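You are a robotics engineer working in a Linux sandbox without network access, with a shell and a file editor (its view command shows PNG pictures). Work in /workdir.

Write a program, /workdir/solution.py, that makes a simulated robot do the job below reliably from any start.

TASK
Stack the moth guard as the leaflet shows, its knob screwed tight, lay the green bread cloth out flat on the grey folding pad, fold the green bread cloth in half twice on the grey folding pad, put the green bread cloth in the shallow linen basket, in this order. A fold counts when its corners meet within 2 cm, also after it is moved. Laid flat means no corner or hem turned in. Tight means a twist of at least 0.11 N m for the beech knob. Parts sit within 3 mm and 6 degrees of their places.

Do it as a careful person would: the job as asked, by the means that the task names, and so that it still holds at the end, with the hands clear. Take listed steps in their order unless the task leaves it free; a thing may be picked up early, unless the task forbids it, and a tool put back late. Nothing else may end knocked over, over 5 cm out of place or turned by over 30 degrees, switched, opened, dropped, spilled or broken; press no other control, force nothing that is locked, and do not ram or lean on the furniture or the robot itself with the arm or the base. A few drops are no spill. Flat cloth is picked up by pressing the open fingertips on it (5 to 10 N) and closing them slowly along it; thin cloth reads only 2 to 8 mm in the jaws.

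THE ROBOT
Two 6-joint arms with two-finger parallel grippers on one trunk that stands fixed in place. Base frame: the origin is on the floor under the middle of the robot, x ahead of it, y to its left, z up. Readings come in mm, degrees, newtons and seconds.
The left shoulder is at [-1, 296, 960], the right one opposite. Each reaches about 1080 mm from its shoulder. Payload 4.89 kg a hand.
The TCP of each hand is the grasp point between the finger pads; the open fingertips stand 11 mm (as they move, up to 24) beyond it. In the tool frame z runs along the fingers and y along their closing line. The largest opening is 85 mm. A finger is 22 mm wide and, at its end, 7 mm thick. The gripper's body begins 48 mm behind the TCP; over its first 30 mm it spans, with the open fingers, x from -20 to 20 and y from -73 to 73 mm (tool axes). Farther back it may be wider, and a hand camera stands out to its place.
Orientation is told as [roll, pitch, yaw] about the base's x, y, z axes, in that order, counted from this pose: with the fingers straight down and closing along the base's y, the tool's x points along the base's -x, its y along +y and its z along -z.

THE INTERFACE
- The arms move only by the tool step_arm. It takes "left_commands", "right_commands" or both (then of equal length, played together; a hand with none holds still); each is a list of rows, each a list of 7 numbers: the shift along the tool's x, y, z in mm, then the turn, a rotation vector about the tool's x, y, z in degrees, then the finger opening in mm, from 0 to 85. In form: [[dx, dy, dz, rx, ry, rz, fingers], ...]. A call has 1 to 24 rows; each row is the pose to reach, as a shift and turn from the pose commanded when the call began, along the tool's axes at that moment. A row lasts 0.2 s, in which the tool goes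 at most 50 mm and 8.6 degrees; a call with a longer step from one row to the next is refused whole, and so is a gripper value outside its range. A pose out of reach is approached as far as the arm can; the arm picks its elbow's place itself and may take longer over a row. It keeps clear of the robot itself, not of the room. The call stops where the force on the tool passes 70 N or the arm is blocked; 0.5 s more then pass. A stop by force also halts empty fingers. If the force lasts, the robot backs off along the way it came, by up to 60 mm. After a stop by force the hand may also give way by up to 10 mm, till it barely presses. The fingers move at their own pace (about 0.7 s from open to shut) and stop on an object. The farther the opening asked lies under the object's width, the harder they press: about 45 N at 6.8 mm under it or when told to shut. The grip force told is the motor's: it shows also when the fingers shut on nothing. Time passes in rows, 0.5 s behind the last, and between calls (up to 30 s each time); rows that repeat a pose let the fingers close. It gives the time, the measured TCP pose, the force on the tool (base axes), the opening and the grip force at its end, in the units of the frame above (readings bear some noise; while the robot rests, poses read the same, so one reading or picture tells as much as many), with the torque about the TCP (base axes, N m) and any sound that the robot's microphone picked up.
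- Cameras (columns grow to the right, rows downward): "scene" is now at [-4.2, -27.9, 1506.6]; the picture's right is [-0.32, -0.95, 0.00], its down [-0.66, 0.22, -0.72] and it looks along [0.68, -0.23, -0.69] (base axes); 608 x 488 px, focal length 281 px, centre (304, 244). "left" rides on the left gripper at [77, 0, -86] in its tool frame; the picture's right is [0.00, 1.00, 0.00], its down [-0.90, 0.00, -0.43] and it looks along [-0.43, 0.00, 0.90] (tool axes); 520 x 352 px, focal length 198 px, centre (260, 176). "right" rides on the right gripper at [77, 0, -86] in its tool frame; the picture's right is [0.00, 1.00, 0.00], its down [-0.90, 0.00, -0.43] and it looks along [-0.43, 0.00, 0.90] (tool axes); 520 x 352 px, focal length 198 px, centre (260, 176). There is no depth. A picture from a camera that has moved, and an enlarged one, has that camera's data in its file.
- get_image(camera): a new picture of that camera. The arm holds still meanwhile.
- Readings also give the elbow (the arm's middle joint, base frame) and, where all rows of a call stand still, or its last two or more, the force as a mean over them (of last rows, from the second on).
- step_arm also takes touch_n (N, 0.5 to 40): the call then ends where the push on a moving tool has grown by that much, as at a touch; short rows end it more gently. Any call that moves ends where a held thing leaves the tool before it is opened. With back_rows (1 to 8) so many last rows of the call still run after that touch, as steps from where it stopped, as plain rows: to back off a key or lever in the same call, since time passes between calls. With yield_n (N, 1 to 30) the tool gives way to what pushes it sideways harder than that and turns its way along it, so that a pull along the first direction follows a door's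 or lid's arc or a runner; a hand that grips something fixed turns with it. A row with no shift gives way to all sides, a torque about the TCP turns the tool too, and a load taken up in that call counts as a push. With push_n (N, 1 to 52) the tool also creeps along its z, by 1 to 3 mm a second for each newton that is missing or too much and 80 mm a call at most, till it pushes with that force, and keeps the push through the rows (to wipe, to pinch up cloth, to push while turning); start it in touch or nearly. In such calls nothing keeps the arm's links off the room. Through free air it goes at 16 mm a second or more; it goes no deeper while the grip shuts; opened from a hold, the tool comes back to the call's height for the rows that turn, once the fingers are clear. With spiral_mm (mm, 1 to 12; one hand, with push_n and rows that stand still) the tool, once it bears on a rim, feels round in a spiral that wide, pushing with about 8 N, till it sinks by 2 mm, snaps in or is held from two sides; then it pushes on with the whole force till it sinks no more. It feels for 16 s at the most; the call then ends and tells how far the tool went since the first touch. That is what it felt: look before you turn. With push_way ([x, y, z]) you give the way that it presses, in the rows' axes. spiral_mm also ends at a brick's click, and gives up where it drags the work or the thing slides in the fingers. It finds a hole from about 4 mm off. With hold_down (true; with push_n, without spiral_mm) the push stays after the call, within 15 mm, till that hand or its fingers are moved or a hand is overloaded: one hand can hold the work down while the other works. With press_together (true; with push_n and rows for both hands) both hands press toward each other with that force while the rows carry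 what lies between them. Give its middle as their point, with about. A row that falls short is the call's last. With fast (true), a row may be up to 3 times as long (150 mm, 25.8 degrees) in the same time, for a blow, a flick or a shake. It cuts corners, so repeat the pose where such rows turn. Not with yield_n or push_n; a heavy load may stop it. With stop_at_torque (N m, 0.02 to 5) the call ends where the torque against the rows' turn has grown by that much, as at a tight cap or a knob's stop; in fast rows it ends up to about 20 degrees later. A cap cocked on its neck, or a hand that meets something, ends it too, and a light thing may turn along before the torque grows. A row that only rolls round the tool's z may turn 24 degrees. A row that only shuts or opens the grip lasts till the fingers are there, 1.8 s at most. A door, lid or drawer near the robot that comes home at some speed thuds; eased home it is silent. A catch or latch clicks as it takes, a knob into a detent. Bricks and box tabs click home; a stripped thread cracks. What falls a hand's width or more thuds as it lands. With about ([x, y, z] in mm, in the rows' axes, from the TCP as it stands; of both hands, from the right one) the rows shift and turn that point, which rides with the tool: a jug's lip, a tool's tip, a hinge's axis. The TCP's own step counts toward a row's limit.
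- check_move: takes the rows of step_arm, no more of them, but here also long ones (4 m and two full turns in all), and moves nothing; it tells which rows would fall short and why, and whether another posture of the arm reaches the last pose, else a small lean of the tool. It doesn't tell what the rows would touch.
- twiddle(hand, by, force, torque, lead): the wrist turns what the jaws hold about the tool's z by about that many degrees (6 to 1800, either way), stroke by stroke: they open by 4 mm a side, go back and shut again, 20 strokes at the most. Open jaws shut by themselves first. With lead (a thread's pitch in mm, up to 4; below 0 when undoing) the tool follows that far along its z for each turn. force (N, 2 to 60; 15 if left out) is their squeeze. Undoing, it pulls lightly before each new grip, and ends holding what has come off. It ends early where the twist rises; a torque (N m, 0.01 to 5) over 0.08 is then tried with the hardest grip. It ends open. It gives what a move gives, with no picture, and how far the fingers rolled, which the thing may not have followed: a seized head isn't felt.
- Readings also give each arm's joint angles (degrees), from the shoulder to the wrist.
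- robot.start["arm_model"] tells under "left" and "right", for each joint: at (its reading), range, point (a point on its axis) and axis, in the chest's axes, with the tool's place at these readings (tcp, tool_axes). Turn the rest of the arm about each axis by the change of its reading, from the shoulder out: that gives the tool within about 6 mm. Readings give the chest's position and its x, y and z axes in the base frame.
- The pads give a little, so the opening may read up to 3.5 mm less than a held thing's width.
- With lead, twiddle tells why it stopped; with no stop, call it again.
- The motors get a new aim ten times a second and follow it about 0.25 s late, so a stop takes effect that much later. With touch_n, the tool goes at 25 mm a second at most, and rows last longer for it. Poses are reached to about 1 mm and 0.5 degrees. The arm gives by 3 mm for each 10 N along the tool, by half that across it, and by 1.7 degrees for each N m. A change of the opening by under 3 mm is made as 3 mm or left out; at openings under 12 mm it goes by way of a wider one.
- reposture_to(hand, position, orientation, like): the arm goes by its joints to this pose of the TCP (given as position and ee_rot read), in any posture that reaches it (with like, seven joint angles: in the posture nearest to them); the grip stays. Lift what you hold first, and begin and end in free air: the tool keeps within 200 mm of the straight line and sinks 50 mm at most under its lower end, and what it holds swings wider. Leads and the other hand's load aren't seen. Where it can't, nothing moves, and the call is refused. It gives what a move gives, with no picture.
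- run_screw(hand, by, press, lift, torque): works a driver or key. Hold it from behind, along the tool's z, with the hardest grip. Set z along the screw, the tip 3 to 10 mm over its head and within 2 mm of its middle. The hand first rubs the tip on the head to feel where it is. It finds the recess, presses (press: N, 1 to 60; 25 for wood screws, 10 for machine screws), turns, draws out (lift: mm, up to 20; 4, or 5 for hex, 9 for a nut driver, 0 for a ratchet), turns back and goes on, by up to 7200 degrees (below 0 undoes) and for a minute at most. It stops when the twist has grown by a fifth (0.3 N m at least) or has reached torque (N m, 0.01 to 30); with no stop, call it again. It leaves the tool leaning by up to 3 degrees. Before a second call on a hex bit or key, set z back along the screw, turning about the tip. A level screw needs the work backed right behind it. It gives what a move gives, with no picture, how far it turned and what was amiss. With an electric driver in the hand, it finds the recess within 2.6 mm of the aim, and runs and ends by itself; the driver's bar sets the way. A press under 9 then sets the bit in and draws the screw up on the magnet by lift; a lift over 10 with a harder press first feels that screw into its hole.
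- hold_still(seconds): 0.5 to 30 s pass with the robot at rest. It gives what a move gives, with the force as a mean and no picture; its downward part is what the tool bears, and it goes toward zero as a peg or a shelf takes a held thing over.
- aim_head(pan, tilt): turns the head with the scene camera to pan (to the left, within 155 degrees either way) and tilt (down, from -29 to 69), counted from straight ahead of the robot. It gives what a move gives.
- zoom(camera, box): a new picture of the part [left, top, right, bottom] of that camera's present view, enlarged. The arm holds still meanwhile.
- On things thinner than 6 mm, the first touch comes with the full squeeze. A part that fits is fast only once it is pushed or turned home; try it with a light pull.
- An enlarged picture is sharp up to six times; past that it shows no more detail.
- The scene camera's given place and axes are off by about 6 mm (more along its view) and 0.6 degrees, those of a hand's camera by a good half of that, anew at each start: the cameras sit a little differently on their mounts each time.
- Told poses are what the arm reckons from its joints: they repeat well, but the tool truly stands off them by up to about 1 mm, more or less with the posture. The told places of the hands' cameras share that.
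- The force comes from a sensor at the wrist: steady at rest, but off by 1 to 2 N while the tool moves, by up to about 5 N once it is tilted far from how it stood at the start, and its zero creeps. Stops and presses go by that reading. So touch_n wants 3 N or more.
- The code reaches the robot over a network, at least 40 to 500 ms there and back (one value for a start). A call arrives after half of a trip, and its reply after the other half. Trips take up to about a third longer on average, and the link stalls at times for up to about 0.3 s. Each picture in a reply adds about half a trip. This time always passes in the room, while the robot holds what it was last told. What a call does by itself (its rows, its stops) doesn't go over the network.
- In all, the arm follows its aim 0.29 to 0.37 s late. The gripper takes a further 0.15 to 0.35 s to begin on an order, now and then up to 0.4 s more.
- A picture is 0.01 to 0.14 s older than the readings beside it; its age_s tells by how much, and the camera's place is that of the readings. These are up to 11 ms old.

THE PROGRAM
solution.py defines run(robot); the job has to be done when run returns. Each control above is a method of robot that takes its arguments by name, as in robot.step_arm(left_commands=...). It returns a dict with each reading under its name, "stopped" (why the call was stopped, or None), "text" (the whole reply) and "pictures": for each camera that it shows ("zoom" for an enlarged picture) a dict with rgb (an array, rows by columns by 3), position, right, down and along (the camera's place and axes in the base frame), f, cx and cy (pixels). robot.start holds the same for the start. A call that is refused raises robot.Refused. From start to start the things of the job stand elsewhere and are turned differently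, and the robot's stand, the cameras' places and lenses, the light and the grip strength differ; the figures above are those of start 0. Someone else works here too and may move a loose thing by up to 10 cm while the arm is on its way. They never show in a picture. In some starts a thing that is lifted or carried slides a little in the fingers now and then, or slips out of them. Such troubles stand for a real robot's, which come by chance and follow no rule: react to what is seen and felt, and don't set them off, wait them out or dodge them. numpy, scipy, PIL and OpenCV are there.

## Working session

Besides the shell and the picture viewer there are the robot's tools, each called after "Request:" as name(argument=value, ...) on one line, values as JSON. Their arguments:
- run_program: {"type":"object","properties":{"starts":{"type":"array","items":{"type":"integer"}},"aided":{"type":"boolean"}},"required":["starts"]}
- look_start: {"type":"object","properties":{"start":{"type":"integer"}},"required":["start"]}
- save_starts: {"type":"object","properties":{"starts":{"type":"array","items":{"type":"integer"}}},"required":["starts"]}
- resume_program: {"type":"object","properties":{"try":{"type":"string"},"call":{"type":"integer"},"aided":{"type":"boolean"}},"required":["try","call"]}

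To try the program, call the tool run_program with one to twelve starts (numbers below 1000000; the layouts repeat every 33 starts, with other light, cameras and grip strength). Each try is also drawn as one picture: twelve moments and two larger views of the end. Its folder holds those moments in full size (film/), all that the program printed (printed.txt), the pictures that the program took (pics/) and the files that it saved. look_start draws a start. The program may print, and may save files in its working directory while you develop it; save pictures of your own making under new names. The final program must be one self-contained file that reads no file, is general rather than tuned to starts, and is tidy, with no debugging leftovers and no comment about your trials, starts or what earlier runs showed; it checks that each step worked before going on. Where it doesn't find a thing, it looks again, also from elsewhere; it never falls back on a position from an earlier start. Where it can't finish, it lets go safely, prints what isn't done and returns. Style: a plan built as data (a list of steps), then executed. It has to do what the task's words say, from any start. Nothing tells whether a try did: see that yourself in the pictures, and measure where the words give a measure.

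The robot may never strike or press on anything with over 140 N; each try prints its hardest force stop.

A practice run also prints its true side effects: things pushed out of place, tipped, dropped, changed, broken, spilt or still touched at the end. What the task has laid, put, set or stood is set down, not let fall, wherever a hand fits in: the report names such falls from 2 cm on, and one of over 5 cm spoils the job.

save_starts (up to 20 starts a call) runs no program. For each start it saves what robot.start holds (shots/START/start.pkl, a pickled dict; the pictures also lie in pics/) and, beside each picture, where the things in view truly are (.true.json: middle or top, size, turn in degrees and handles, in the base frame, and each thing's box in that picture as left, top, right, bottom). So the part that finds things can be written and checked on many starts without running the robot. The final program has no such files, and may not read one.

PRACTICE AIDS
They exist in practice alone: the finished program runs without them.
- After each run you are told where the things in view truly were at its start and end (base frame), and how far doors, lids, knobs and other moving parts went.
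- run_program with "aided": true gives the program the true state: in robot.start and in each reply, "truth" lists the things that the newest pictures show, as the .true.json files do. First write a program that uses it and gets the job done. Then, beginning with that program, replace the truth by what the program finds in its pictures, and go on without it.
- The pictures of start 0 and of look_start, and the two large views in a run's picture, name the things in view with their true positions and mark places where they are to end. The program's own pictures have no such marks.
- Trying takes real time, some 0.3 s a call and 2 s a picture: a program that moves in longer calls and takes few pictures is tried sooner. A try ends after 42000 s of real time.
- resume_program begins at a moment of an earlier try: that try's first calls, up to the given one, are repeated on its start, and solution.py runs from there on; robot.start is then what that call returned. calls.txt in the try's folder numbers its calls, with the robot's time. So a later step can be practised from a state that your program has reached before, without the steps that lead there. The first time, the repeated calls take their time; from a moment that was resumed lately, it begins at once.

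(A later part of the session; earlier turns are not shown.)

```bash
cd /workdir && cat src/b_room.py src/e_guard.py
```

```text
# ---------------------------------------------------------------- the table and what stands on it

class Room:
    """The table, pad and basket; what a hand must keep clear of is listed as upright posts (x, y, top, radius)."""

    def __init__(self, body):
        self.body = body
        self.z = np.mean([body.pose(h)[0][2] for h in HANDS]) - 320
        self.pad = self.basket = None
        self.posts = {}

    def clearance(self, hand, p, axes, opening, ignore=()):
        """The gap in mm between a hand at a pose and the nearest thing."""
        balls = self.body.reach[hand].balls(np.asarray(p, float), axes, opening)
        gap = (balls[:, 2] - balls[:, 3])[balls[:, 3] > 15].min() - self.z
        posts = [post for name, group in self.posts.items() if name not in ignore for post in group]
        if posts:
            posts = np.array(posts, float)
            beside = np.linalg.norm(balls[:, None, :2] - posts[:, :2], axis=-1) - posts[:, 3]
            above = balls[:, 2:3] - posts[:, 2]
            apart = np.where((beside > 0) & (above > 0), np.hypot(beside, above), np.maximum(beside, above))
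            gap = min(gap, (apart - balls[:, 3:]).min())
        return float(gap)

    def ease(self, hand, poses, opening, ignore=()):
        """The least of spare reach and clearance over some poses; below zero they will not do."""
        return min(min(self.body.reach[hand].margin(p, axes), self.clearance(hand, p, axes, opening, ignore))
                   for p, axes in poses)

    def twist(self, hand, pose):
        """How far the wrist has to roll to get to a pose."""
        solve = self.body.reach[hand].solve
        return abs(solve(*pose)[1][6] - solve(*self.body.aim[hand])[1][6])

    def over(self, hand, p, axes, opening=None, height=225):
        """Waypoints up to a height above the table, across and down to a pose."""
        here, facing = self.body.aim[hand]
        stops = []
        for place, turned, wide in ((here, facing, None), (p, axes, opening)):
            if place[2] < self.z + height - 10:
                stops.append((self.body.reach[hand].nearest(at_height(place, self.z + height), turned), turned, wide))
        return self.body.route(hand, stops + [(p, axes, opening)])

    def hop(self, hand, p, axes, opening=None, height=225, **options):
        return self.body.travel({hand: self.over(hand, p, axes, opening, height)}, **options)

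    def park(self, *hands):
        """Takes hands out of the way, each in front of its own shoulder."""
        ways = {}
        for hand in hands:
            reach = self.body.reach[hand]
            place = at_height(reach.base + [380, -60 * reach.side, 0], self.z + 330)
            if norm(self.body.aim[hand][0] - place) > 40:
                ways[hand] = self.over(hand, place, tool_axes(0), 85)
        if ways:
            self.body.travel(ways)

    def view(self, hand, point, distance, radius=None, leans=(-6, 4, -16, 14, -26, 24, -38, 36), yaws=range(-180, 180, 30)):
        """A picture of a point from as nearly above as the hand gets."""
        poses = []
        for lean in leans:
            for yaw in yaws:
                axes = tool_axes(yaw, lean)
                camera = self.body.camera(hand, (np.zeros(3), axes))[0]
                pose = point - distance * (axes @ unit([-0.115, 0, 1])) - camera, axes
                cost = abs(lean + 6) + 0.08 * self.twist(hand, pose) - 10 * min(0, self.ease(hand, [pose], 85) - 8)
                poses.append((cost, pose))
        self.hop(hand, *min(poses, key=lambda option: option[0])[1], 85)
        return self.body.look(hand, point, radius) if radius else self.body.look(hand)

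    def sweep(self, point, height=450):
        """Two enlarged pictures from one place of the right hand's camera that together show the whole pad."""
        body, pictures = self.body, []
        stances = [tool_axes(self.pad.yaw, lean) for lean in (-8, 12)]
        stances = [(body.camera("right", (np.zeros(3), axes))[0], axes) for axes in stances]
        eye = point - 95 * self.pad.x + height * UP
        eye = body.reach["right"].nearest(eye - stances[0][0], stances[0][1], 8) + stances[0][0]
        for (camera, axes), ahead in zip(stances, (-135, 100)):
            self.hop("right", eye - camera, axes, 85)
            pictures.append(body.look("right", point + ahead * self.pad.x, 195))
        return pictures

    def green_heaps(self, picture, near, half):
        """The middles of green patches on the table, the largest first."""
        plan = Plan(picture, at_height(near, self.z + 30), half, 4.0)
        green = tint(plan.rgb, "green")
        mask = plan.seen & (green - ndimage.median_filter(green[::8, ::8], 15).repeat(8, 0).repeat(8, 1)
                            [:len(green), :len(green)] > 0.14)
        labels, count = ndimage.label(opened(closed(mask, 3), 4))
        patches = sorted((plan.xy[labels == k + 1] for k in range(count)), key=len, reverse=True)
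        return [patch for patch in patches if len(patch) > 250]

    def calibrate(self):
        """Finds where the hand cameras sit, from their own fingers seen against several backgrounds."""
        body = self.body
        self.park(*HANDS)
        views = {h: [body.first[h]] for h in HANDS}
        body.camera_offset = {h: np.zeros(3) for h in HANDS}
        for yaw in (110, 55, -50, 0):
            body.travel({h: [(None, tool_axes(yaw * body.reach[h].side), 85)] for h in HANDS})
            for hand in HANDS:
                views[hand].append((body.look(hand), body.pose(hand), body.width(hand)))
        body.camera_offset = {h: camera_offset(views[h]) for h in HANDS}

    def survey(self):
        """Finds the table's height, the pad under the cloth and the basket."""
        self.park(*HANDS)
        heaps = self.green_heaps(self.body.look("scene"), np.array([520.0, 0, 0]), 680)
        ahead = [np.array([760.0, y, self.z]) for y in (-300, -80, -520)]
        for near in [at_height(heap.mean(0), self.z) for heap in heaps[:2]] + ahead:
            pictures = [self.view("right", near + [-70, y, 0], 500, leans=(0, 10, 20, 30), yaws=(0,)) for y in (0, -240)]
            z = table_height(pictures, near, self.z + np.arange(-130, 130, 4.0))
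            pad = Square(pictures[0], at_height(near, z), 190, (390, 490), "slate")
            heaps = self.green_heaps(pictures[0], pad.centre, 300)
            if pad.score > 0.2 and heaps:
                break
        else:
            raise Miss("the pad with the cloth is not in sight")
        self.posts["cloth"] = [(*xy, z + 85, 16) for xy in heaps[0][::24]]
        self.z = z
        self.z = self.touch(pad)
        pad = self.pad = Square(pictures[0], at_height(pad.centre, self.z), 40, (390, 490), "slate")
        self.posts["leaflet"] = [(*pad.at(pad.half + back, y)[:2], self.z + top, 30)
                                 for y in range(-304, 305, 38) for back, top in ((0, 110), (45, 280))]
        self.find_basket(pictures[1])
        self.park("right")

    def find_basket(self, picture=None):
        """Looks for the basket beside the pad."""
        near = self.basket.centre if self.basket else self.pad.at(0, -self.pad.half - 160, BASKET_HEIGHT)
        for shift in ((0, 0), (-80, 60), (80, -60), (-60, -120)):
            picture = picture or self.view("right", near + [*shift, 0], 400)
            basket = Square(picture, near, 190, (220, 315), "brown")
            if basket.score > 0.38:
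                self.basket = basket
                edge = np.linspace(-1, 1, 17) * basket.half
                self.posts["basket"] = [(*basket.at(*xy)[:2], self.z + BASKET_HEIGHT + 5, 9) for along in edge
                                        for side in edge[[0, -1]] for xy in ((along, side), (side, along))]
                return
            picture = None
        raise Miss("the basket is not in sight")

    def touch(self, pad):
        """The pad's height, felt on a bare spot."""
        axes = tool_axes(0)
        spots = [pad.at(x, y, finger_length(0)) for x in (-180, -120, -50) for y in range(-120, 121, 40)]
        spot = max(spots, key=lambda p: self.ease("right", [(p, axes)], 0))
        self.hop("right", spot + 24 * UP, axes, 0)
        if not self.body.go("right", spot - 48 * UP, touch_n=3, pace=2)["stopped"]:
            raise Miss("the pad is not where it was seen")
        return self.body.pose("right")[0][2] - finger_length(0)


# ---------------------------------------------------------------- the moth guard

Kind = namedtuple("Kind", "name colour radius height")
FOOT = Kind("foot", "dark", 32.4, 14.7)
RING = Kind("cedar ring", "red", 24.1, 13.1)
CAPSULE = Kind("lavender capsule", "purple", 20.1, 21.0)
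KNOB = Kind("beech knob", None, 14.2, 23.5)
Part = namedtuple("Part", "kind centre score")


class Guard:
    """Builds the moth guard with the left hand. The kinds give proportions; the scale is measured."""

    LEAN = 50
    BOARD = 9.0
    PITCH = 1.0
    TWIST = 0.18

    def __init__(self, room, order):
        self.room, self.body = room, room.body
        self.length = FOOT.height + sum(kind.height for kind in order) + 0.4 * KNOB.height
        self.scale = None
        self.rod = self.base = self.top = None
        self.stacked, self.loose, self.spots = [], [], []
        self.capped = False

    @property
    def tip(self):
        return self.base + self.scale * self.length

    def circles(self, picture, kind, near, within, cell, slack=0.08):
        scales = (0.88, 1.24) if self.scale is None else (self.scale * (1 - slack), self.scale * (1 + slack))
        return round_things(picture, near, within, cell, [kind.radius * s for s in scales], kind.colour)

    def scan(self, shift=(0, 0)):
        """Looks over the table beside the pad for the rod and the loose parts."""
        room = self.room
        middle = room.pad.at(shift[0] - 40, room.pad.half + 125 + shift[1], self.BOARD + 11)
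        picture = room.view("left", middle, 420, 235)
        if self.scale is None:
            sizes = [radius / kind.radius for kind in (RING, CAPSULE)
                     for score, _, radius in self.circles(picture, kind, middle, 240, 1.0) if score > 0.55]
            if not sizes:
                raise Miss("the parts of the moth guard are not in sight")
            self.scale = float(np.median(sizes))
            self.base = room.z + self.BOARD
            self.top = self.base + self.scale * FOOT.height
        if shift == (0, 0) or self.rod is None:
            self.find_stack(picture, middle)
        self.loose = []
        for kind in (RING, CAPSULE, KNOB):
            for score, centre, _ in self.circles(picture, kind, middle, 290, 1.4):
                taken = any(norm(centre - other.centre) < self.scale * other.kind.radius + 12 for other in self.loose)
                behind = room.pad.local(centre)[0] > room.pad.half - 40 and room.pad.local(centre)[1] < 330
                if score > (0.36 if kind is KNOB else 0.45) and not (taken or behind or self.on_stack(picture, centre)):
                    self.loose.append(Part(kind, centre, score))
        self.list_posts()

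    def find_stack(self, picture, middle):
        """The rod stands where the foot and the topmost part are seen one above the other."""
        seen = self.circles(picture, FOOT, at_height(middle, self.base + 11), 250, 1.4)
        if self.stacked:
            seen += self.circles(picture, self.stacked[-1], at_height(middle, self.top - 3), 250, 1.4, 0.04)
            seen += [(0.3, self.rod, 0)]
        totals = [sum(score for score, other, _ in seen if norm((other - centre)[:2]) < 9) for _, centre, _ in seen]
        if max(totals, default=0) < 0.5:
            raise Miss("the foot of the moth guard is not in sight")
        self.rod = at_height(seen[np.argmax(totals)][1], 0)

    def on_stack(self, picture, centre):
        sight = (centre - picture.position) / (centre - picture.position)[2]
        return any(norm((centre + (z - centre[2]) * sight - self.rod)[:2]) < 31 * self.scale
                   for z in np.linspace(self.base, self.top, 12))

    def list_posts(self, without=None):
        self.room.posts["guard"] = [(*self.rod[:2], self.base + FOOT.height * self.scale, FOOT.radius * self.scale),
                                    (*self.rod[:2], self.top, RING.radius * self.scale), (*self.rod[:2], self.tip, 5)]
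        self.room.posts["parts"] = [
            (*part.centre[:2], self.room.z + self.BOARD + part.kind.height * self.scale, part.kind.radius * self.scale)
            for part in self.loose if part.score > 0.45 and (without is None or norm((part.centre - without)[:2]) > 20)]

    def search(self, kind):
        """Yields places where a loose part of a kind seems to lie, looking farther round as needed."""
        for shift in ((0, 0), (-40, -300), (60, 40), (-60, 200), (-40, -480)):
            self.scan(shift)
            found = [part for part in self.loose if part.kind is kind]
            if kind is not KNOB:
                middle = np.mean([part.centre for part in self.loose if part.score > 0.45] + [self.rod], 0)
                found.sort(key=lambda part: norm((part.centre - middle)[:2]) if not self.stacked else part.centre[0])
                found.sort(key=lambda part: part.score < 0.58)
            yield from (part.centre for part in found[:3])

    def grip_pose(self, kind, bottom, yaw, lean, rise):
        """The pose at which the lowest corners of the pads are beside a part's axis, so far above its bottom."""
        axes = tool_axes(yaw, lean)
        corner = np.array([11 * np.sign(lean), 0, finger_length(2 * kind.radius * self.scale)])
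        inset = 11 * np.clip(1 - abs(lean) / 45, 0, 1) * np.sign(lean) * heading(yaw)
        return bottom + rise * UP - axes @ corner - inset, axes

    def easiest(self, kind, bottoms, options, ignore=()):
        """Of some (yaw, lean), the one that reaches a part at all the given places best."""
        def merit(option):
            poses = [self.grip_pose(kind, bottom, *option, 2) for bottom in bottoms]
            above = [(at_height(p, self.room.z + 225), axes) for p, axes in poses]
            ease = self.room.ease("left", poses + above, 2 * kind.radius * self.scale + 14, ignore)
            return min(ease, 7) - self.room.twist("left", poses[0]) / 120 - abs(option[1]) / 40 + random.random()
        return max(options, key=merit)

    def close_look(self, kind, centre):
        """The middle of a part's underside, and the way uphill if it lies across the board's edge."""
        height, radius = kind.height * self.scale, kind.radius * self.scale
        near = at_height(centre, self.room.z + self.BOARD + (0.6 * height if kind is KNOB else height - 2))
        picture = self.body.look("left", near, radius + 26)
        found = self.circles(picture, kind, near, 20, 0.5, 0.11)
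        if not found or found[0][0] < (0.3 if kind is KNOB else 0.45):
            return None, None
        plan = Plan(picture, at_height(found[0][1], self.room.z + self.BOARD), radius + 20)
        offsets = plan.xy - found[0][1][:2]
        apart = np.linalg.norm(offsets, axis=-1)
        band = plan.seen & (apart > radius + 8) & (apart < radius + 20)
        for other in self.room.posts["parts"] + self.room.posts["guard"][:1]:
            band &= np.linalg.norm(plan.xy - other[:2], axis=-1) > other[3] + 12
        yellow = blurred(tint(plan.rgb, "yellow"), 1.5)
        pale, deep = np.percentile(yellow[band], (15, 90))
        board = band & (yellow > (pale + deep) / 2)
        tilted = deep - pale > 0.13 and board.sum() < 0.58 * band.sum()
        return at_height(found[0][1], plan.z), bearing(offsets[board].mean(0)) if tilted else None

    def grasp(self, kind, bottom, yaw, lean, rise, feel=True):
        """Lowers the open fingers round a part, feeling for what it lies on, and shuts them; gives that height."""
        body, width = self.body, 2 * kind.radius * self.scale
        p, axes = self.grip_pose(kind, bottom, yaw, lean, 0)
        body.go("left", p + (kind.height * self.scale + 12) * UP, axes, width + 14)
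        if feel:
            body.travel({"left": [(p + 5 * UP, None, None)] + [(p - z * UP, None, None) for z in range(-3, 18, 2)]},
                        touch_n=3)
            spread = (finger_length(width) - finger_length(width + 14)) * math.cos(math.radians(lean))
            felt = body.pose("left")[0][2] - p[2] + spread
            if felt > 4.5:
                raise Miss(f"a finger came down on something beside the {kind.name}")
            p, bottom = p + felt * UP, bottom + felt * UP
        if body.go("left", p + rise * UP, axes, touch_n=None if feel else 4)["stopped"]:
            raise Miss(f"a finger came down on the {kind.name}")
        body.go("left", opening=0)
        if not 0.72 * width < body.width("left") < width + 5:
            raise Miss(f"the {kind.name} is not in the jaws")
        return bottom

    def free_spot(self, near):
        """A level, free spot that the hand reaches with its fingers straight down."""
        spots = self.spots + [self.room.pad.at(x, y) for x in (-175, -120, -60, 0) for y in (175, 120, 60, 0)]
        return max(spots, key=lambda s: min(25, self.room.ease(
            "left", [(s + z * UP, tool_axes(yaw)) for yaw in (-30, 60) for z in (24, 225)], 85)) - norm(s - near) / 100)

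    def shift(self, kind, bottom, yaws):
        """Puts a part down on a free spot."""
        room, body, spot = self.room, self.body, self.free_spot(bottom)
        yaw, lean = self.easiest(kind, [bottom, spot], [(y, a) for y in yaws for a in (0, 15, -15, 28, -30, -45)])
        rise = 0.3 * kind.height * self.scale - 2
        p, axes = self.grip_pose(kind, bottom, yaw, lean, rise)
        room.hop("left", p + 50 * UP, axes)
        self.grasp(kind, bottom, yaw, lean, rise, feel=False)
        p = self.grip_pose(kind, spot, yaw, lean, rise)[0]
        room.hop("left", p + 22 * UP, axes)
        body.go("left", p - 8 * UP, touch_n=3, pace=2)
        body.go("left", opening=body.width("left") + 16)
        return spot

    def fetch(self, kind):
        """Brings the hand over a loose part that lies level; gives its place and the hand's yaw and lean."""
        leaning = [(yaw, -self.LEAN) for yaw in range(50, 250, 5)]
        for centre in self.search(kind):
            self.list_posts(without=centre)
            bottom = at_height(centre, self.room.z + self.BOARD)
            for moved in (False, True):
                yaw, lean = self.easiest(kind, [bottom], leaning)
                self.room.hop("left", *self.grip_pose(kind, bottom, yaw, lean, 60), 85)
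                bottom, uphill = self.close_look(kind, bottom)
                if bottom is None:
                    break
                if uphill is None or moved:
                    return bottom, yaw, lean
                bottom = self.shift(kind, bottom, [uphill + turned for turned in (-12, 0, 12, 168, 180, 192)])
            if kind is not KNOB:
                break
        raise Miss(f"no loose {kind.name} is where it was looked for")

    def sight_rod(self, poses):
        """Measures the rod's place from some poses of the hand."""
        pictures = []
        for p, axes in poses:
            self.room.hop("left", self.body.reach["left"].nearest(p, axes), axes, height=0 if pictures else 225)
            pictures.append(self.body.look("left", at_height(self.rod, self.tip - 10), 32))
        if self.capped:
            face = at_height(self.rod, self.top + 0.8 * KNOB.height * self.scale)
            seen = [circle[1] for picture in pictures for circle in self.circles(picture, KNOB, face, 14, 0.4)[:1]]
            if len(seen) < 2:
                raise Miss("the knob is not where it was")
            self.rod = at_height(np.mean(seen, 0), 0)
            return
        heights = max(self.top + 2, self.tip - 45), max(self.top + 7, self.tip - 5)
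        rod, plainness = upright_rod(pictures, self.rod, heights, 3.0 * self.scale)
        if plainness < 0.12:
            raise Miss("the rod is not where it was")
        self.rod = rod

    def thread(self, kind):
        """Takes a ring or capsule and carries it down the rod to its seat."""
        room, body = self.room, self.body
        bottom, yaw, lean = self.fetch(kind)
        rise = 0.5 * kind.height * self.scale - 5
        bottom = self.grasp(kind, bottom, yaw, lean, rise)
        self.spots.append(bottom)
        if not self.stacked:
            self.scale = (body.width("left") + 1.6) / (2 * kind.radius)
        height = kind.height * self.scale
        yaw, _ = self.easiest(kind, [at_height(self.rod, self.top)], [(y, lean) for y in range(50, 250, 5)], ["guard"])
        p, axes = self.grip_pose(kind, at_height(self.rod, self.tip + 14), yaw, lean, rise)
        self.sight_rod([(p + 50 * heading(yaw) + side * heading(yaw + 90), axes) for side in (38, -38)])
        for _ in range(3):
            p = self.grip_pose(kind, at_height(self.rod, self.tip), yaw, lean, rise)[0]
            face = at_height(self.rod, self.tip + height - 1.5) + body.pose("left")[0] - p
            found = self.circles(body.look("left", face, 36), kind, face, 14, 0.4)
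            if not found or found[0][0] < 0.3:
                raise Miss(f"the {kind.name} has turned in the jaws")
            p = p + face - found[0][1]
            body.travel({"left": [(p + 14 * UP, axes, None), (p + 7 * UP, None, None)]})
            depth = self.tip - self.top
            downs = [*np.arange(-5, 8, 2.0), *np.linspace(9, depth - 6, 5), *np.arange(depth - 4, depth + 13, 2.0)]
            body.travel({"left": [(p - down * UP, None, None) for down in downs]}, touch_n=4)
            if p[2] - body.pose("left")[0][2] > 10:
                break
            body.go("left", p + 14 * UP)
            self.sight_rod([(p + 14 * UP + 50 * heading(yaw) + side * heading(yaw + 90), axes) for side in (30, -45)])
        else:
            raise Miss(f"the {kind.name} does not go onto the rod")
        if p[2] - body.pose("left")[0][2] < depth - 5:
            body.go("left", p - (depth + 10) * UP, touch_n=12, yield_n=2, pace=6)
        seat = self.tip - p[2] + body.pose("left")[0][2]
        if abs(seat - self.top) > 6:
            raise Miss(f"the {kind.name} has not come to rest on the stack")
        body.go("left", opening=2 * RING.radius * self.scale + 16)
        self.stacked.append(kind)
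        self.top = seat + height
        self.list_posts()
        body.go("left", body.aim["left"][0] + 22 * UP + 25 * heading(yaw))

    def hold_foot(self):
        """The right hand takes hold of the foot, so that it does not turn along with the knob."""
        room, body = self.room, self.body

        def pose(yaw, back=0):
            p, axes = self.grip_pose(FOOT, at_height(self.rod, self.base) - 6 * heading(yaw), yaw, 49, 2.5)
            return p + back * (UP - heading(yaw)), axes
        yaw = max(range(-30, 91, 5), key=lambda y: min(
            15, room.ease("right", [pose(y), pose(y, 50)], 85, ["guard"])) - abs(y - 45) / 20)
        room.hop("right", *pose(yaw, 55), 85)
        if body.go("right", pose(yaw)[0], touch_n=4, pace=10)["stopped"]:
            if norm(body.pose("right")[0] - pose(yaw)[0]) > 6:
                raise Miss("the right hand met something on its way to the foot")
            body.go("right", pose(yaw)[0] + 3 * UP)
        body.go("right", opening=0)
        if abs(body.width("right") - 2 * FOOT.radius * self.scale) > 9:
            raise Miss("the foot is not in the right hand's jaws")

    def roll(self, degrees, pitch=0.0, opening=None, **options):
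        """Turns the left hand about its upright axis; with an opening, it lets go for the turn and shuts after it."""
        p, axes = self.body.aim["left"]
        angles = np.linspace(0, degrees, math.ceil(abs(degrees) / 23) + 1)
        rows = [(p + angle / 360 * pitch * UP, turn(UP, angle) @ axes, opening or 0) for angle in angles]
        return self.body.play({"left": rows + [(*rows[-1][:2], 0)] if opening else rows[1:]}, **options)

    def set_knob(self):
        """Centres the knob in the jaws by two grips across each other and sets it on the rod."""
        room, body = self.room, self.body
        bottom = self.fetch(KNOB)[0]
        rise, width = 0.25 * KNOB.height * self.scale, 2 * KNOB.radius * self.scale
        yaw = bearing(self.rod - body.reach["left"].base) + 75
        if room.ease("left", [(bottom + z * UP, tool_axes(y)) for y in (yaw, yaw + 90) for z in (24, 225)], 50) < 8:
            bottom = self.shift(KNOB, bottom, range(-180, 180, 15))
        room.hop("left", *self.grip_pose(KNOB, bottom, yaw + 90, 0, 50))
        self.grasp(KNOB, bottom, yaw + 90, 0, rise)
        self.roll(-90, opening=width + 18)
        if abs(body.width("left") - width) > 3:
            raise Miss("the knob is not upright in the jaws")
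        p = self.over_rod()
        body.go("left", p - 24 * UP)
        if not body.go("left", p - 42 * UP, touch_n=4, pace=1)["stopped"]:
            raise Miss("the knob has missed the rod")

    def over_rod(self):
        """With the foot held by the right hand, gives the left hand's place for a knob 40 mm above its seat."""
        yaw = bearing(self.rod - self.body.reach["left"].base) + 75
        p = self.grip_pose(KNOB, at_height(self.rod, self.top + 40), yaw, 0, 0.25 * KNOB.height * self.scale)[0]
        self.sight_rod([(p, tool_axes(yaw + turned)) for turned in (80, 0)])
        self.hold_foot()
        self.sight_rod([(p, tool_axes(yaw + turned)) for turned in (0, 80)])
        return at_height(self.rod, p[2])

    def screw_knob(self):
        """Runs the knob down the thread, tightens it and feels that it sits on the stack."""
        body, width = self.body, 2 * KNOB.radius * self.scale
        if self.capped:
            self.scan()
            body.go("left", self.over_rod() - 36 * UP)
            body.go("left", opening=0)
        else:
            self.set_knob()
        lowest = self.grip_pose(KNOB, at_height(self.rod, self.top), 0, 0, 3.5)[0][2]
        for _ in range(18):
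            p = body.aim["left"][0]
            stroke = max(10, 165 + body.state["left_joint angles"][6])
            if self.roll(-stroke, self.PITCH * (p[2] > lowest), stop_at_torque=0.07)["stopped"]:
                reply = body.call("twiddle", hand="left", by=240, torque=self.TWIST, lead=self.PITCH)
                body.aim["left"], body.opening["left"] = body.pose("left"), body.width("left")
                if "torque asked" in (reply["stopped"] or ""):
                    break
                body.go("left", p, tool_axes(body.state["left_ee_rot"][2]))
            self.roll(165 - body.state["left_joint angles"][6], opening=width + 9)
            self.capped = abs(body.width("left") - width) < 3
            if not self.capped:
                raise Miss("the knob has come off the rod")
        else:
            raise Miss("the knob does not get tight")
        self.capped = True
        crown = at_height(self.rod, self.top + KNOB.height * self.scale + finger_length(0))
        body.travel({"left": [(crown + 12 * UP, None, None), (None, None, 0)]})
        body.go("left", crown - 6 * UP, touch_n=3, pace=1.5)
        if abs(body.pose("left")[0][2] - crown[2]) > 4.5:
            raise Miss("the knob does not sit on the stack")
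        self.top = self.tip + 0.6 * KNOB.height * self.scale
        self.loose = []
        self.list_posts()
        self.let_go()

    def let_go(self):
        """Sets down what the left hand holds, frees the foot and takes both hands away."""
        room, body = self.room, self.body
        p, axes = body.aim["left"]
        holding = body.opening["left"] == 0 and body.width("left") > 8
        if holding and self.capped:
            body.go("left", opening=body.width("left") + 16)
        body.go("left", body.reach["left"].nearest(at_height(p, max(p[2], room.z + 225)), axes))
        p, facing = body.aim["right"]
        if p[2] < room.z + 100:
            body.travel({"right": [(None, None, 85), (p + 12 * UP - 70 * facing[:, 2], None, None)]}, pace=14)
        room.park("right")
        if holding and not self.capped:
            spot = self.free_spot(body.aim["left"][0]) - 20 * axes[:, 2]
            room.hop("left", spot + 50 * UP, axes)
            body.go("left", spot - 10 * UP, touch_n=3, pace=3)
            body.go("left", opening=min(85, body.width("left") + 16))
        room.park("left")
```

```bash
cd /workdir && cat src/f_cloth.py
```

```text
# ---------------------------------------------------------------- the cloth

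class Cloth:
    """Handles the cloth. Hands are placed by their tips; a hand's yaw is the way in which the cloth leaves it."""

    TIP = 20.0
    SIDES = {"left": 1, "right": -1}

    def __init__(self, room):
        self.room, self.body = room, room.body
        self.side = 358.0
        self.splay = {"left": 45, "right": 45}

    def tip(self, hand):
        p, axes = self.body.aim[hand]
        return p + self.TIP * axes[:, 2]

    def holds(self, hand):
        return self.body.opening[hand] == 0 and self.body.width(hand) > 1.0

    def check_hold(self, *hands):
        if not all(map(self.holds, hands)):
            raise Miss("the cloth has slipped from the jaws")

    def stance(self, hand, tip, yaw, opening=30):
        """The least leaning pose that brings a hand's tip to a place, and how easy it is."""
        radial, options = bearing(tip - self.body.reach[hand].base), []
        for lean in range(0, 73, 4):
            for aside in (0, 20, -20, 40) if lean else (0,):
                axes = tool_axes(yaw, lean, radial + aside)
                pose = tip - self.TIP * axes[:, 2], axes
                options.append((pose, self.room.ease(hand, [pose], opening)))
                if options[-1][1] > 6:
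                    return options[-1]
        return max(options, key=lambda option: option[1])

    def carry(self, *stops, **options):
        """Moves through stops that map hands to (tip, yaw)."""
        ways = {hand: [(*self.stance(hand, *stop[hand])[0], None) for stop in stops] for hand in stops[0]}
        return self.body.travel(ways, **options)

    def abreast(self, middle, span, yaw):
        """A stop with both hands side by side, facing a bearing."""
        return {hand: (middle + side * span / 2 * heading(yaw + 90), yaw - side * self.splay[hand])
                for hand, side in self.SIDES.items()}

    def overview(self):
        room = self.room
        return Outline(room.sweep(room.pad.centre), room.pad.at(0, 0, 3))

    def grab_heap(self):
        """The right hand takes the cloth wherever it is thickest."""
        room, body = self.room, self.body
        outline = self.overview()
        if outline.area < 3000:
            raise Miss("the cloth is not in sight")
        depth = ndimage.distance_transform_edt(outline.mask)
        inner = outline.plan.xy[depth > 0.8 * depth.max()]
        place = at_height(random.choice(inner), room.z)
        p, axes = self.stance("right", place + 25 * UP, random.uniform(-30, 60), 60)[0]
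        room.hop("right", p + 70 * UP, axes, 56)
        body.travel({"right": [(p + 25 * UP, None, None)] + [(p - z * UP, None, None) for z in range(-20, 36, 4)]},
                    touch_n=3)
        body.go("right", opening=0, push_n=5)
        self.check_hold("right")

    def sight_lowest(self, taker, holder, yaw, level):
        """Looks at the hanging cloth from three sides, level with its lowest point; gives the cloth's points."""
        room, body = self.room, self.body
        aim = at_height(self.tip(holder), level)
        for _ in range(4):
            self.check_hold(holder)
            pictures = []
            for turned in (-28, 28, 0):
                room.hop(taker, aim + 58 * UP - 165 * heading(yaw + turned), tool_axes(yaw + turned, 66), 85, height=0)
                pictures.append(body.look(taker, aim, 125))
            points = hanging_cloth(pictures, self.tip(holder), room.z + 60)
            lowest = points[:, 2].min() if len(points) > 300 else aim[2] + 110
            if lowest > self.tip(holder)[2] - 70:
                break
            if lowest < room.z + 170:
                body.go(holder, body.aim[holder][0] + (room.z + 220 - lowest) * UP)
                lowest = room.z + 220
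            elif -85 < lowest - aim[2] < 20:
                return points
            aim[2] = lowest + 10
        raise Miss("the cloth does not hang from the hand")

    def take_lowest(self, taker, holder, height, length):
        """One hand lifts the cloth and the other takes its lowest point; gives the length between them."""
        room, body = self.room, self.body
        place = room.pad.at(-110, 40, height)
        yaw, level = bearing(place - body.reach[taker].base) - 8 * self.SIDES[taker], place[2] - length
        self.carry({holder: (place, -45 * self.SIDES[holder])})
        for bite in (20, 26, 32):
            points = self.sight_lowest(taker, holder, yaw, level)
            level = points[:, 2].min()
            tip = points[points[:, 2] < level + 5].mean(0)
            near = points[(np.abs(points[:, 2] - level - bite) < 5) & (np.linalg.norm(points - tip, axis=1) < 55)]
            goal = near.mean(0) if len(near) else tip + bite * UP
            axes = max((tool_axes(yaw + turned, lean) for turned in (0, 15, -15) for lean in (74, 62)), key=lambda a: min(
                6, room.ease(taker, [(goal - back * a[:, 2] - 40 * UP, a) for back in (4, 110)], 70)))
            below = goal - 4 * axes[:, 2] - 40 * UP
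            body.travel({taker: [(below - 100 * axes[:, 2], axes, 70), (below, None, None),
                                 (below + 40 * UP, None, None), (None, None, None), (None, None, 0)]}, pace=30)
            if self.holds(taker):
                self.splay[taker] = 70
                return norm(self.tip(holder) - self.tip(taker))
            body.travel({taker: [(None, None, 70), (below, None, None), (below - 100 * axes[:, 2], None, None)]})
        raise Miss("the lowest corner of the cloth eludes the jaws")

    def hand_over(self, holder, span):
        """Both hands come level and one lets go."""
        room, body = self.room, self.body
        self.carry(self.abreast(room.pad.at(-110, 40 + 50 * self.SIDES[holder], 560), min(span - 15, 220), room.pad.yaw))
        body.go(holder, opening=85)
        room.park(holder)

    def stretch(self, middle, yaw):
        """Lifts the cloth by both grips and draws it taut between them; gives their distance."""
        span = min(norm(self.tip("left") - self.tip("right")) - 25, 380)
        self.carry(self.abreast(middle, span, yaw), pace=32)
        self.check_hold(*HANDS)
        self.carry(self.abreast(middle, min(span + 200, 1.45 * self.side), yaw), pace=4.5, touch_n=3)
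        self.check_hold(*HANDS)
        return norm(self.tip("left") - self.tip("right")) - 10

    def lay(self, start, yaw, length, way, span=None):
        """Lowers the hanging cloth from a place and draws it a way along the pad, so that it trails toward a bearing."""
        facing = wrap(yaw, 180)
        high = start - 0.45 * length * heading(yaw) + (length + 70) * UP
        if span:
            self.carry(self.abreast(high, span, facing), pace=32)
        span = span or self.stretch(high, facing)
        arc = [*(length * np.array([(-0.03, 1.14), (0, 1.05), (0.14, 0.94), (0.4, 0.68), (0.85, 0.14)])), (way, 10)]
        self.carry(*(self.abreast(start - x * heading(yaw) + z * UP, span, facing) for x, z in arc), pace=30)
        self.check_hold(*HANDS)

    def press(self, places, opening, leans=(0, 8, -8, 16, -16, 24, -24, 32, -32, 40, -40)):
        """Sets open fingertips on the cloth; places maps hands to (place, yaw)."""
        room, body, poses = self.room, self.body, {}
        for hand, (place, yaw) in places.items():
            options = [tool_axes(yaw, lean) for lean in leans]
            options = [(at_height(place, room.z + 4) - self.TIP * axes[:, 2], axes) for axes in options]
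            poses[hand] = max(options, key=lambda pose: min(4, room.ease(hand, [pose], opening)))
        body.travel({h: room.over(h, p + 22 * UP, axes, opening) for h, (p, axes) in poses.items()})
        for hand, (p, axes) in poses.items():
            body.go(hand, p - 20 * UP, touch_n=4, pace=4)

    def pinch(self, places, opening=44, **options):
        """Presses open fingers on the cloth and shuts them slowly."""
        self.press(places, opening, **options)
        for hand in places:
            p, axes = self.body.aim[hand]
            self.body.play({hand: [(p, axes, opening), (p, axes, 0)]}, push_n=8, push_way=(-UP @ axes).tolist())
            self.check_hold(hand)

    def slide(self, hand, place, yaw, shift, opening=70, force=4):
        """Draws the cloth along the pad under the fingertips."""
        self.press({hand: (place, yaw)}, opening)
        p, axes = self.body.aim[hand]
        self.body.go(hand, p + shift, pace=14, push_n=force, push_way=(-UP @ axes).tolist())

    def release(self, *hands):
        body = self.body
        body.travel({h: [(None, None, 40), (body.aim[h][0] + 60 * UP, None, None)] for h in hands}, pace=20)

    def corner_toward(self, outline, way):
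        """The outline's corner that juts out farthest toward a bearing: its tip and the way inward."""
        tip = outline.rim[np.argmax(outline.rim @ heading(way)[:2])]
        for corner in outline.corners:
            if norm(corner.tip - tip) < 25:
                return at_height(corner.tip, self.room.z), bearing(corner.inward)
        near = outline.plan.xy[outline.mask & (np.linalg.norm(outline.plan.xy - tip, axis=-1) < 45)]
        return at_height(tip, self.room.z), bearing(near.mean(0) - tip)

    def bite(self, hand, tip, inward, style):
        side = self.SIDES[hand]
        kind, opening, rim = style
        if kind == "square":
            self.splay[hand] = 90
            return tip + 15 * heading(inward - 45 * side) + (opening / 2 + rim) * heading(inward + 45 * side), inward - 45 * side
        if kind == "side":
            self.splay[hand] = 0
            return tip + 13 * heading(inward + 45 * side) + (opening / 2 + rim) * heading(inward - 45 * side), inward + 45 * side
        if kind == "across":
            self.splay[hand] = 135
            return tip + (opening / 2 + rim) * heading(inward), inward - 90 * side
        self.splay[hand] = 45
        return tip + (opening / 2 + rim) * heading(inward), inward

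    def spread(self, style):
        room, pad = self.room, self.room.pad
        room.posts.pop("cloth", None)
        self.grab_heap()
        self.hand_over("right", self.take_lowest("left", "right", 520, 200))
        if self.take_lowest("right", "left", 660, 390) < 1.15 * self.side:
            self.hand_over("left", 300)
            self.hand_over("right", self.take_lowest("left", "right", 660, 400))
            self.take_lowest("right", "left", 660, 400)
        self.lay(pad.at(-15, 0) + 232 * heading(pad.yaw + 220), pad.yaw + 220, 0.7 * self.side, 240)
        self.release("right")
        outline = self.overview()
        offsets = outline.rim - self.tip("left")[:2]
        apart = np.linalg.norm(offsets, axis=1)
        angles = np.degrees(np.arctan2(offsets[:, 1], offsets[:, 0]))
        corner = self.corner_toward(outline, angles[apart > 0.6 * apart.max()].min() - 35)
        self.pinch({"right": self.bite("right", *corner, style)}, style[1])
        self.splay["left"] = 0
        self.lay_square()

    def lay_square(self, span=None):
        pad = self.room.pad
        self.lay(pad.at(70, 0), pad.yaw, self.side - 20, 70 + pad.half + 25 + 70, span)
        self.release(*HANDS)
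        self.room.park("left")
        self.draw_back()

    def draw_back(self):
        pad = self.room.pad
        outline = self.overview()
        rim = pad.local(outline.rim)
        y = pad.local(outline.middle)[1]
        far = rim[np.abs(rim[:, 1] - y) < 10, 0].max()
        self.slide("right", pad.at(far - 30, y), pad.yaw, (125 - far) * pad.x - y * pad.y)
```

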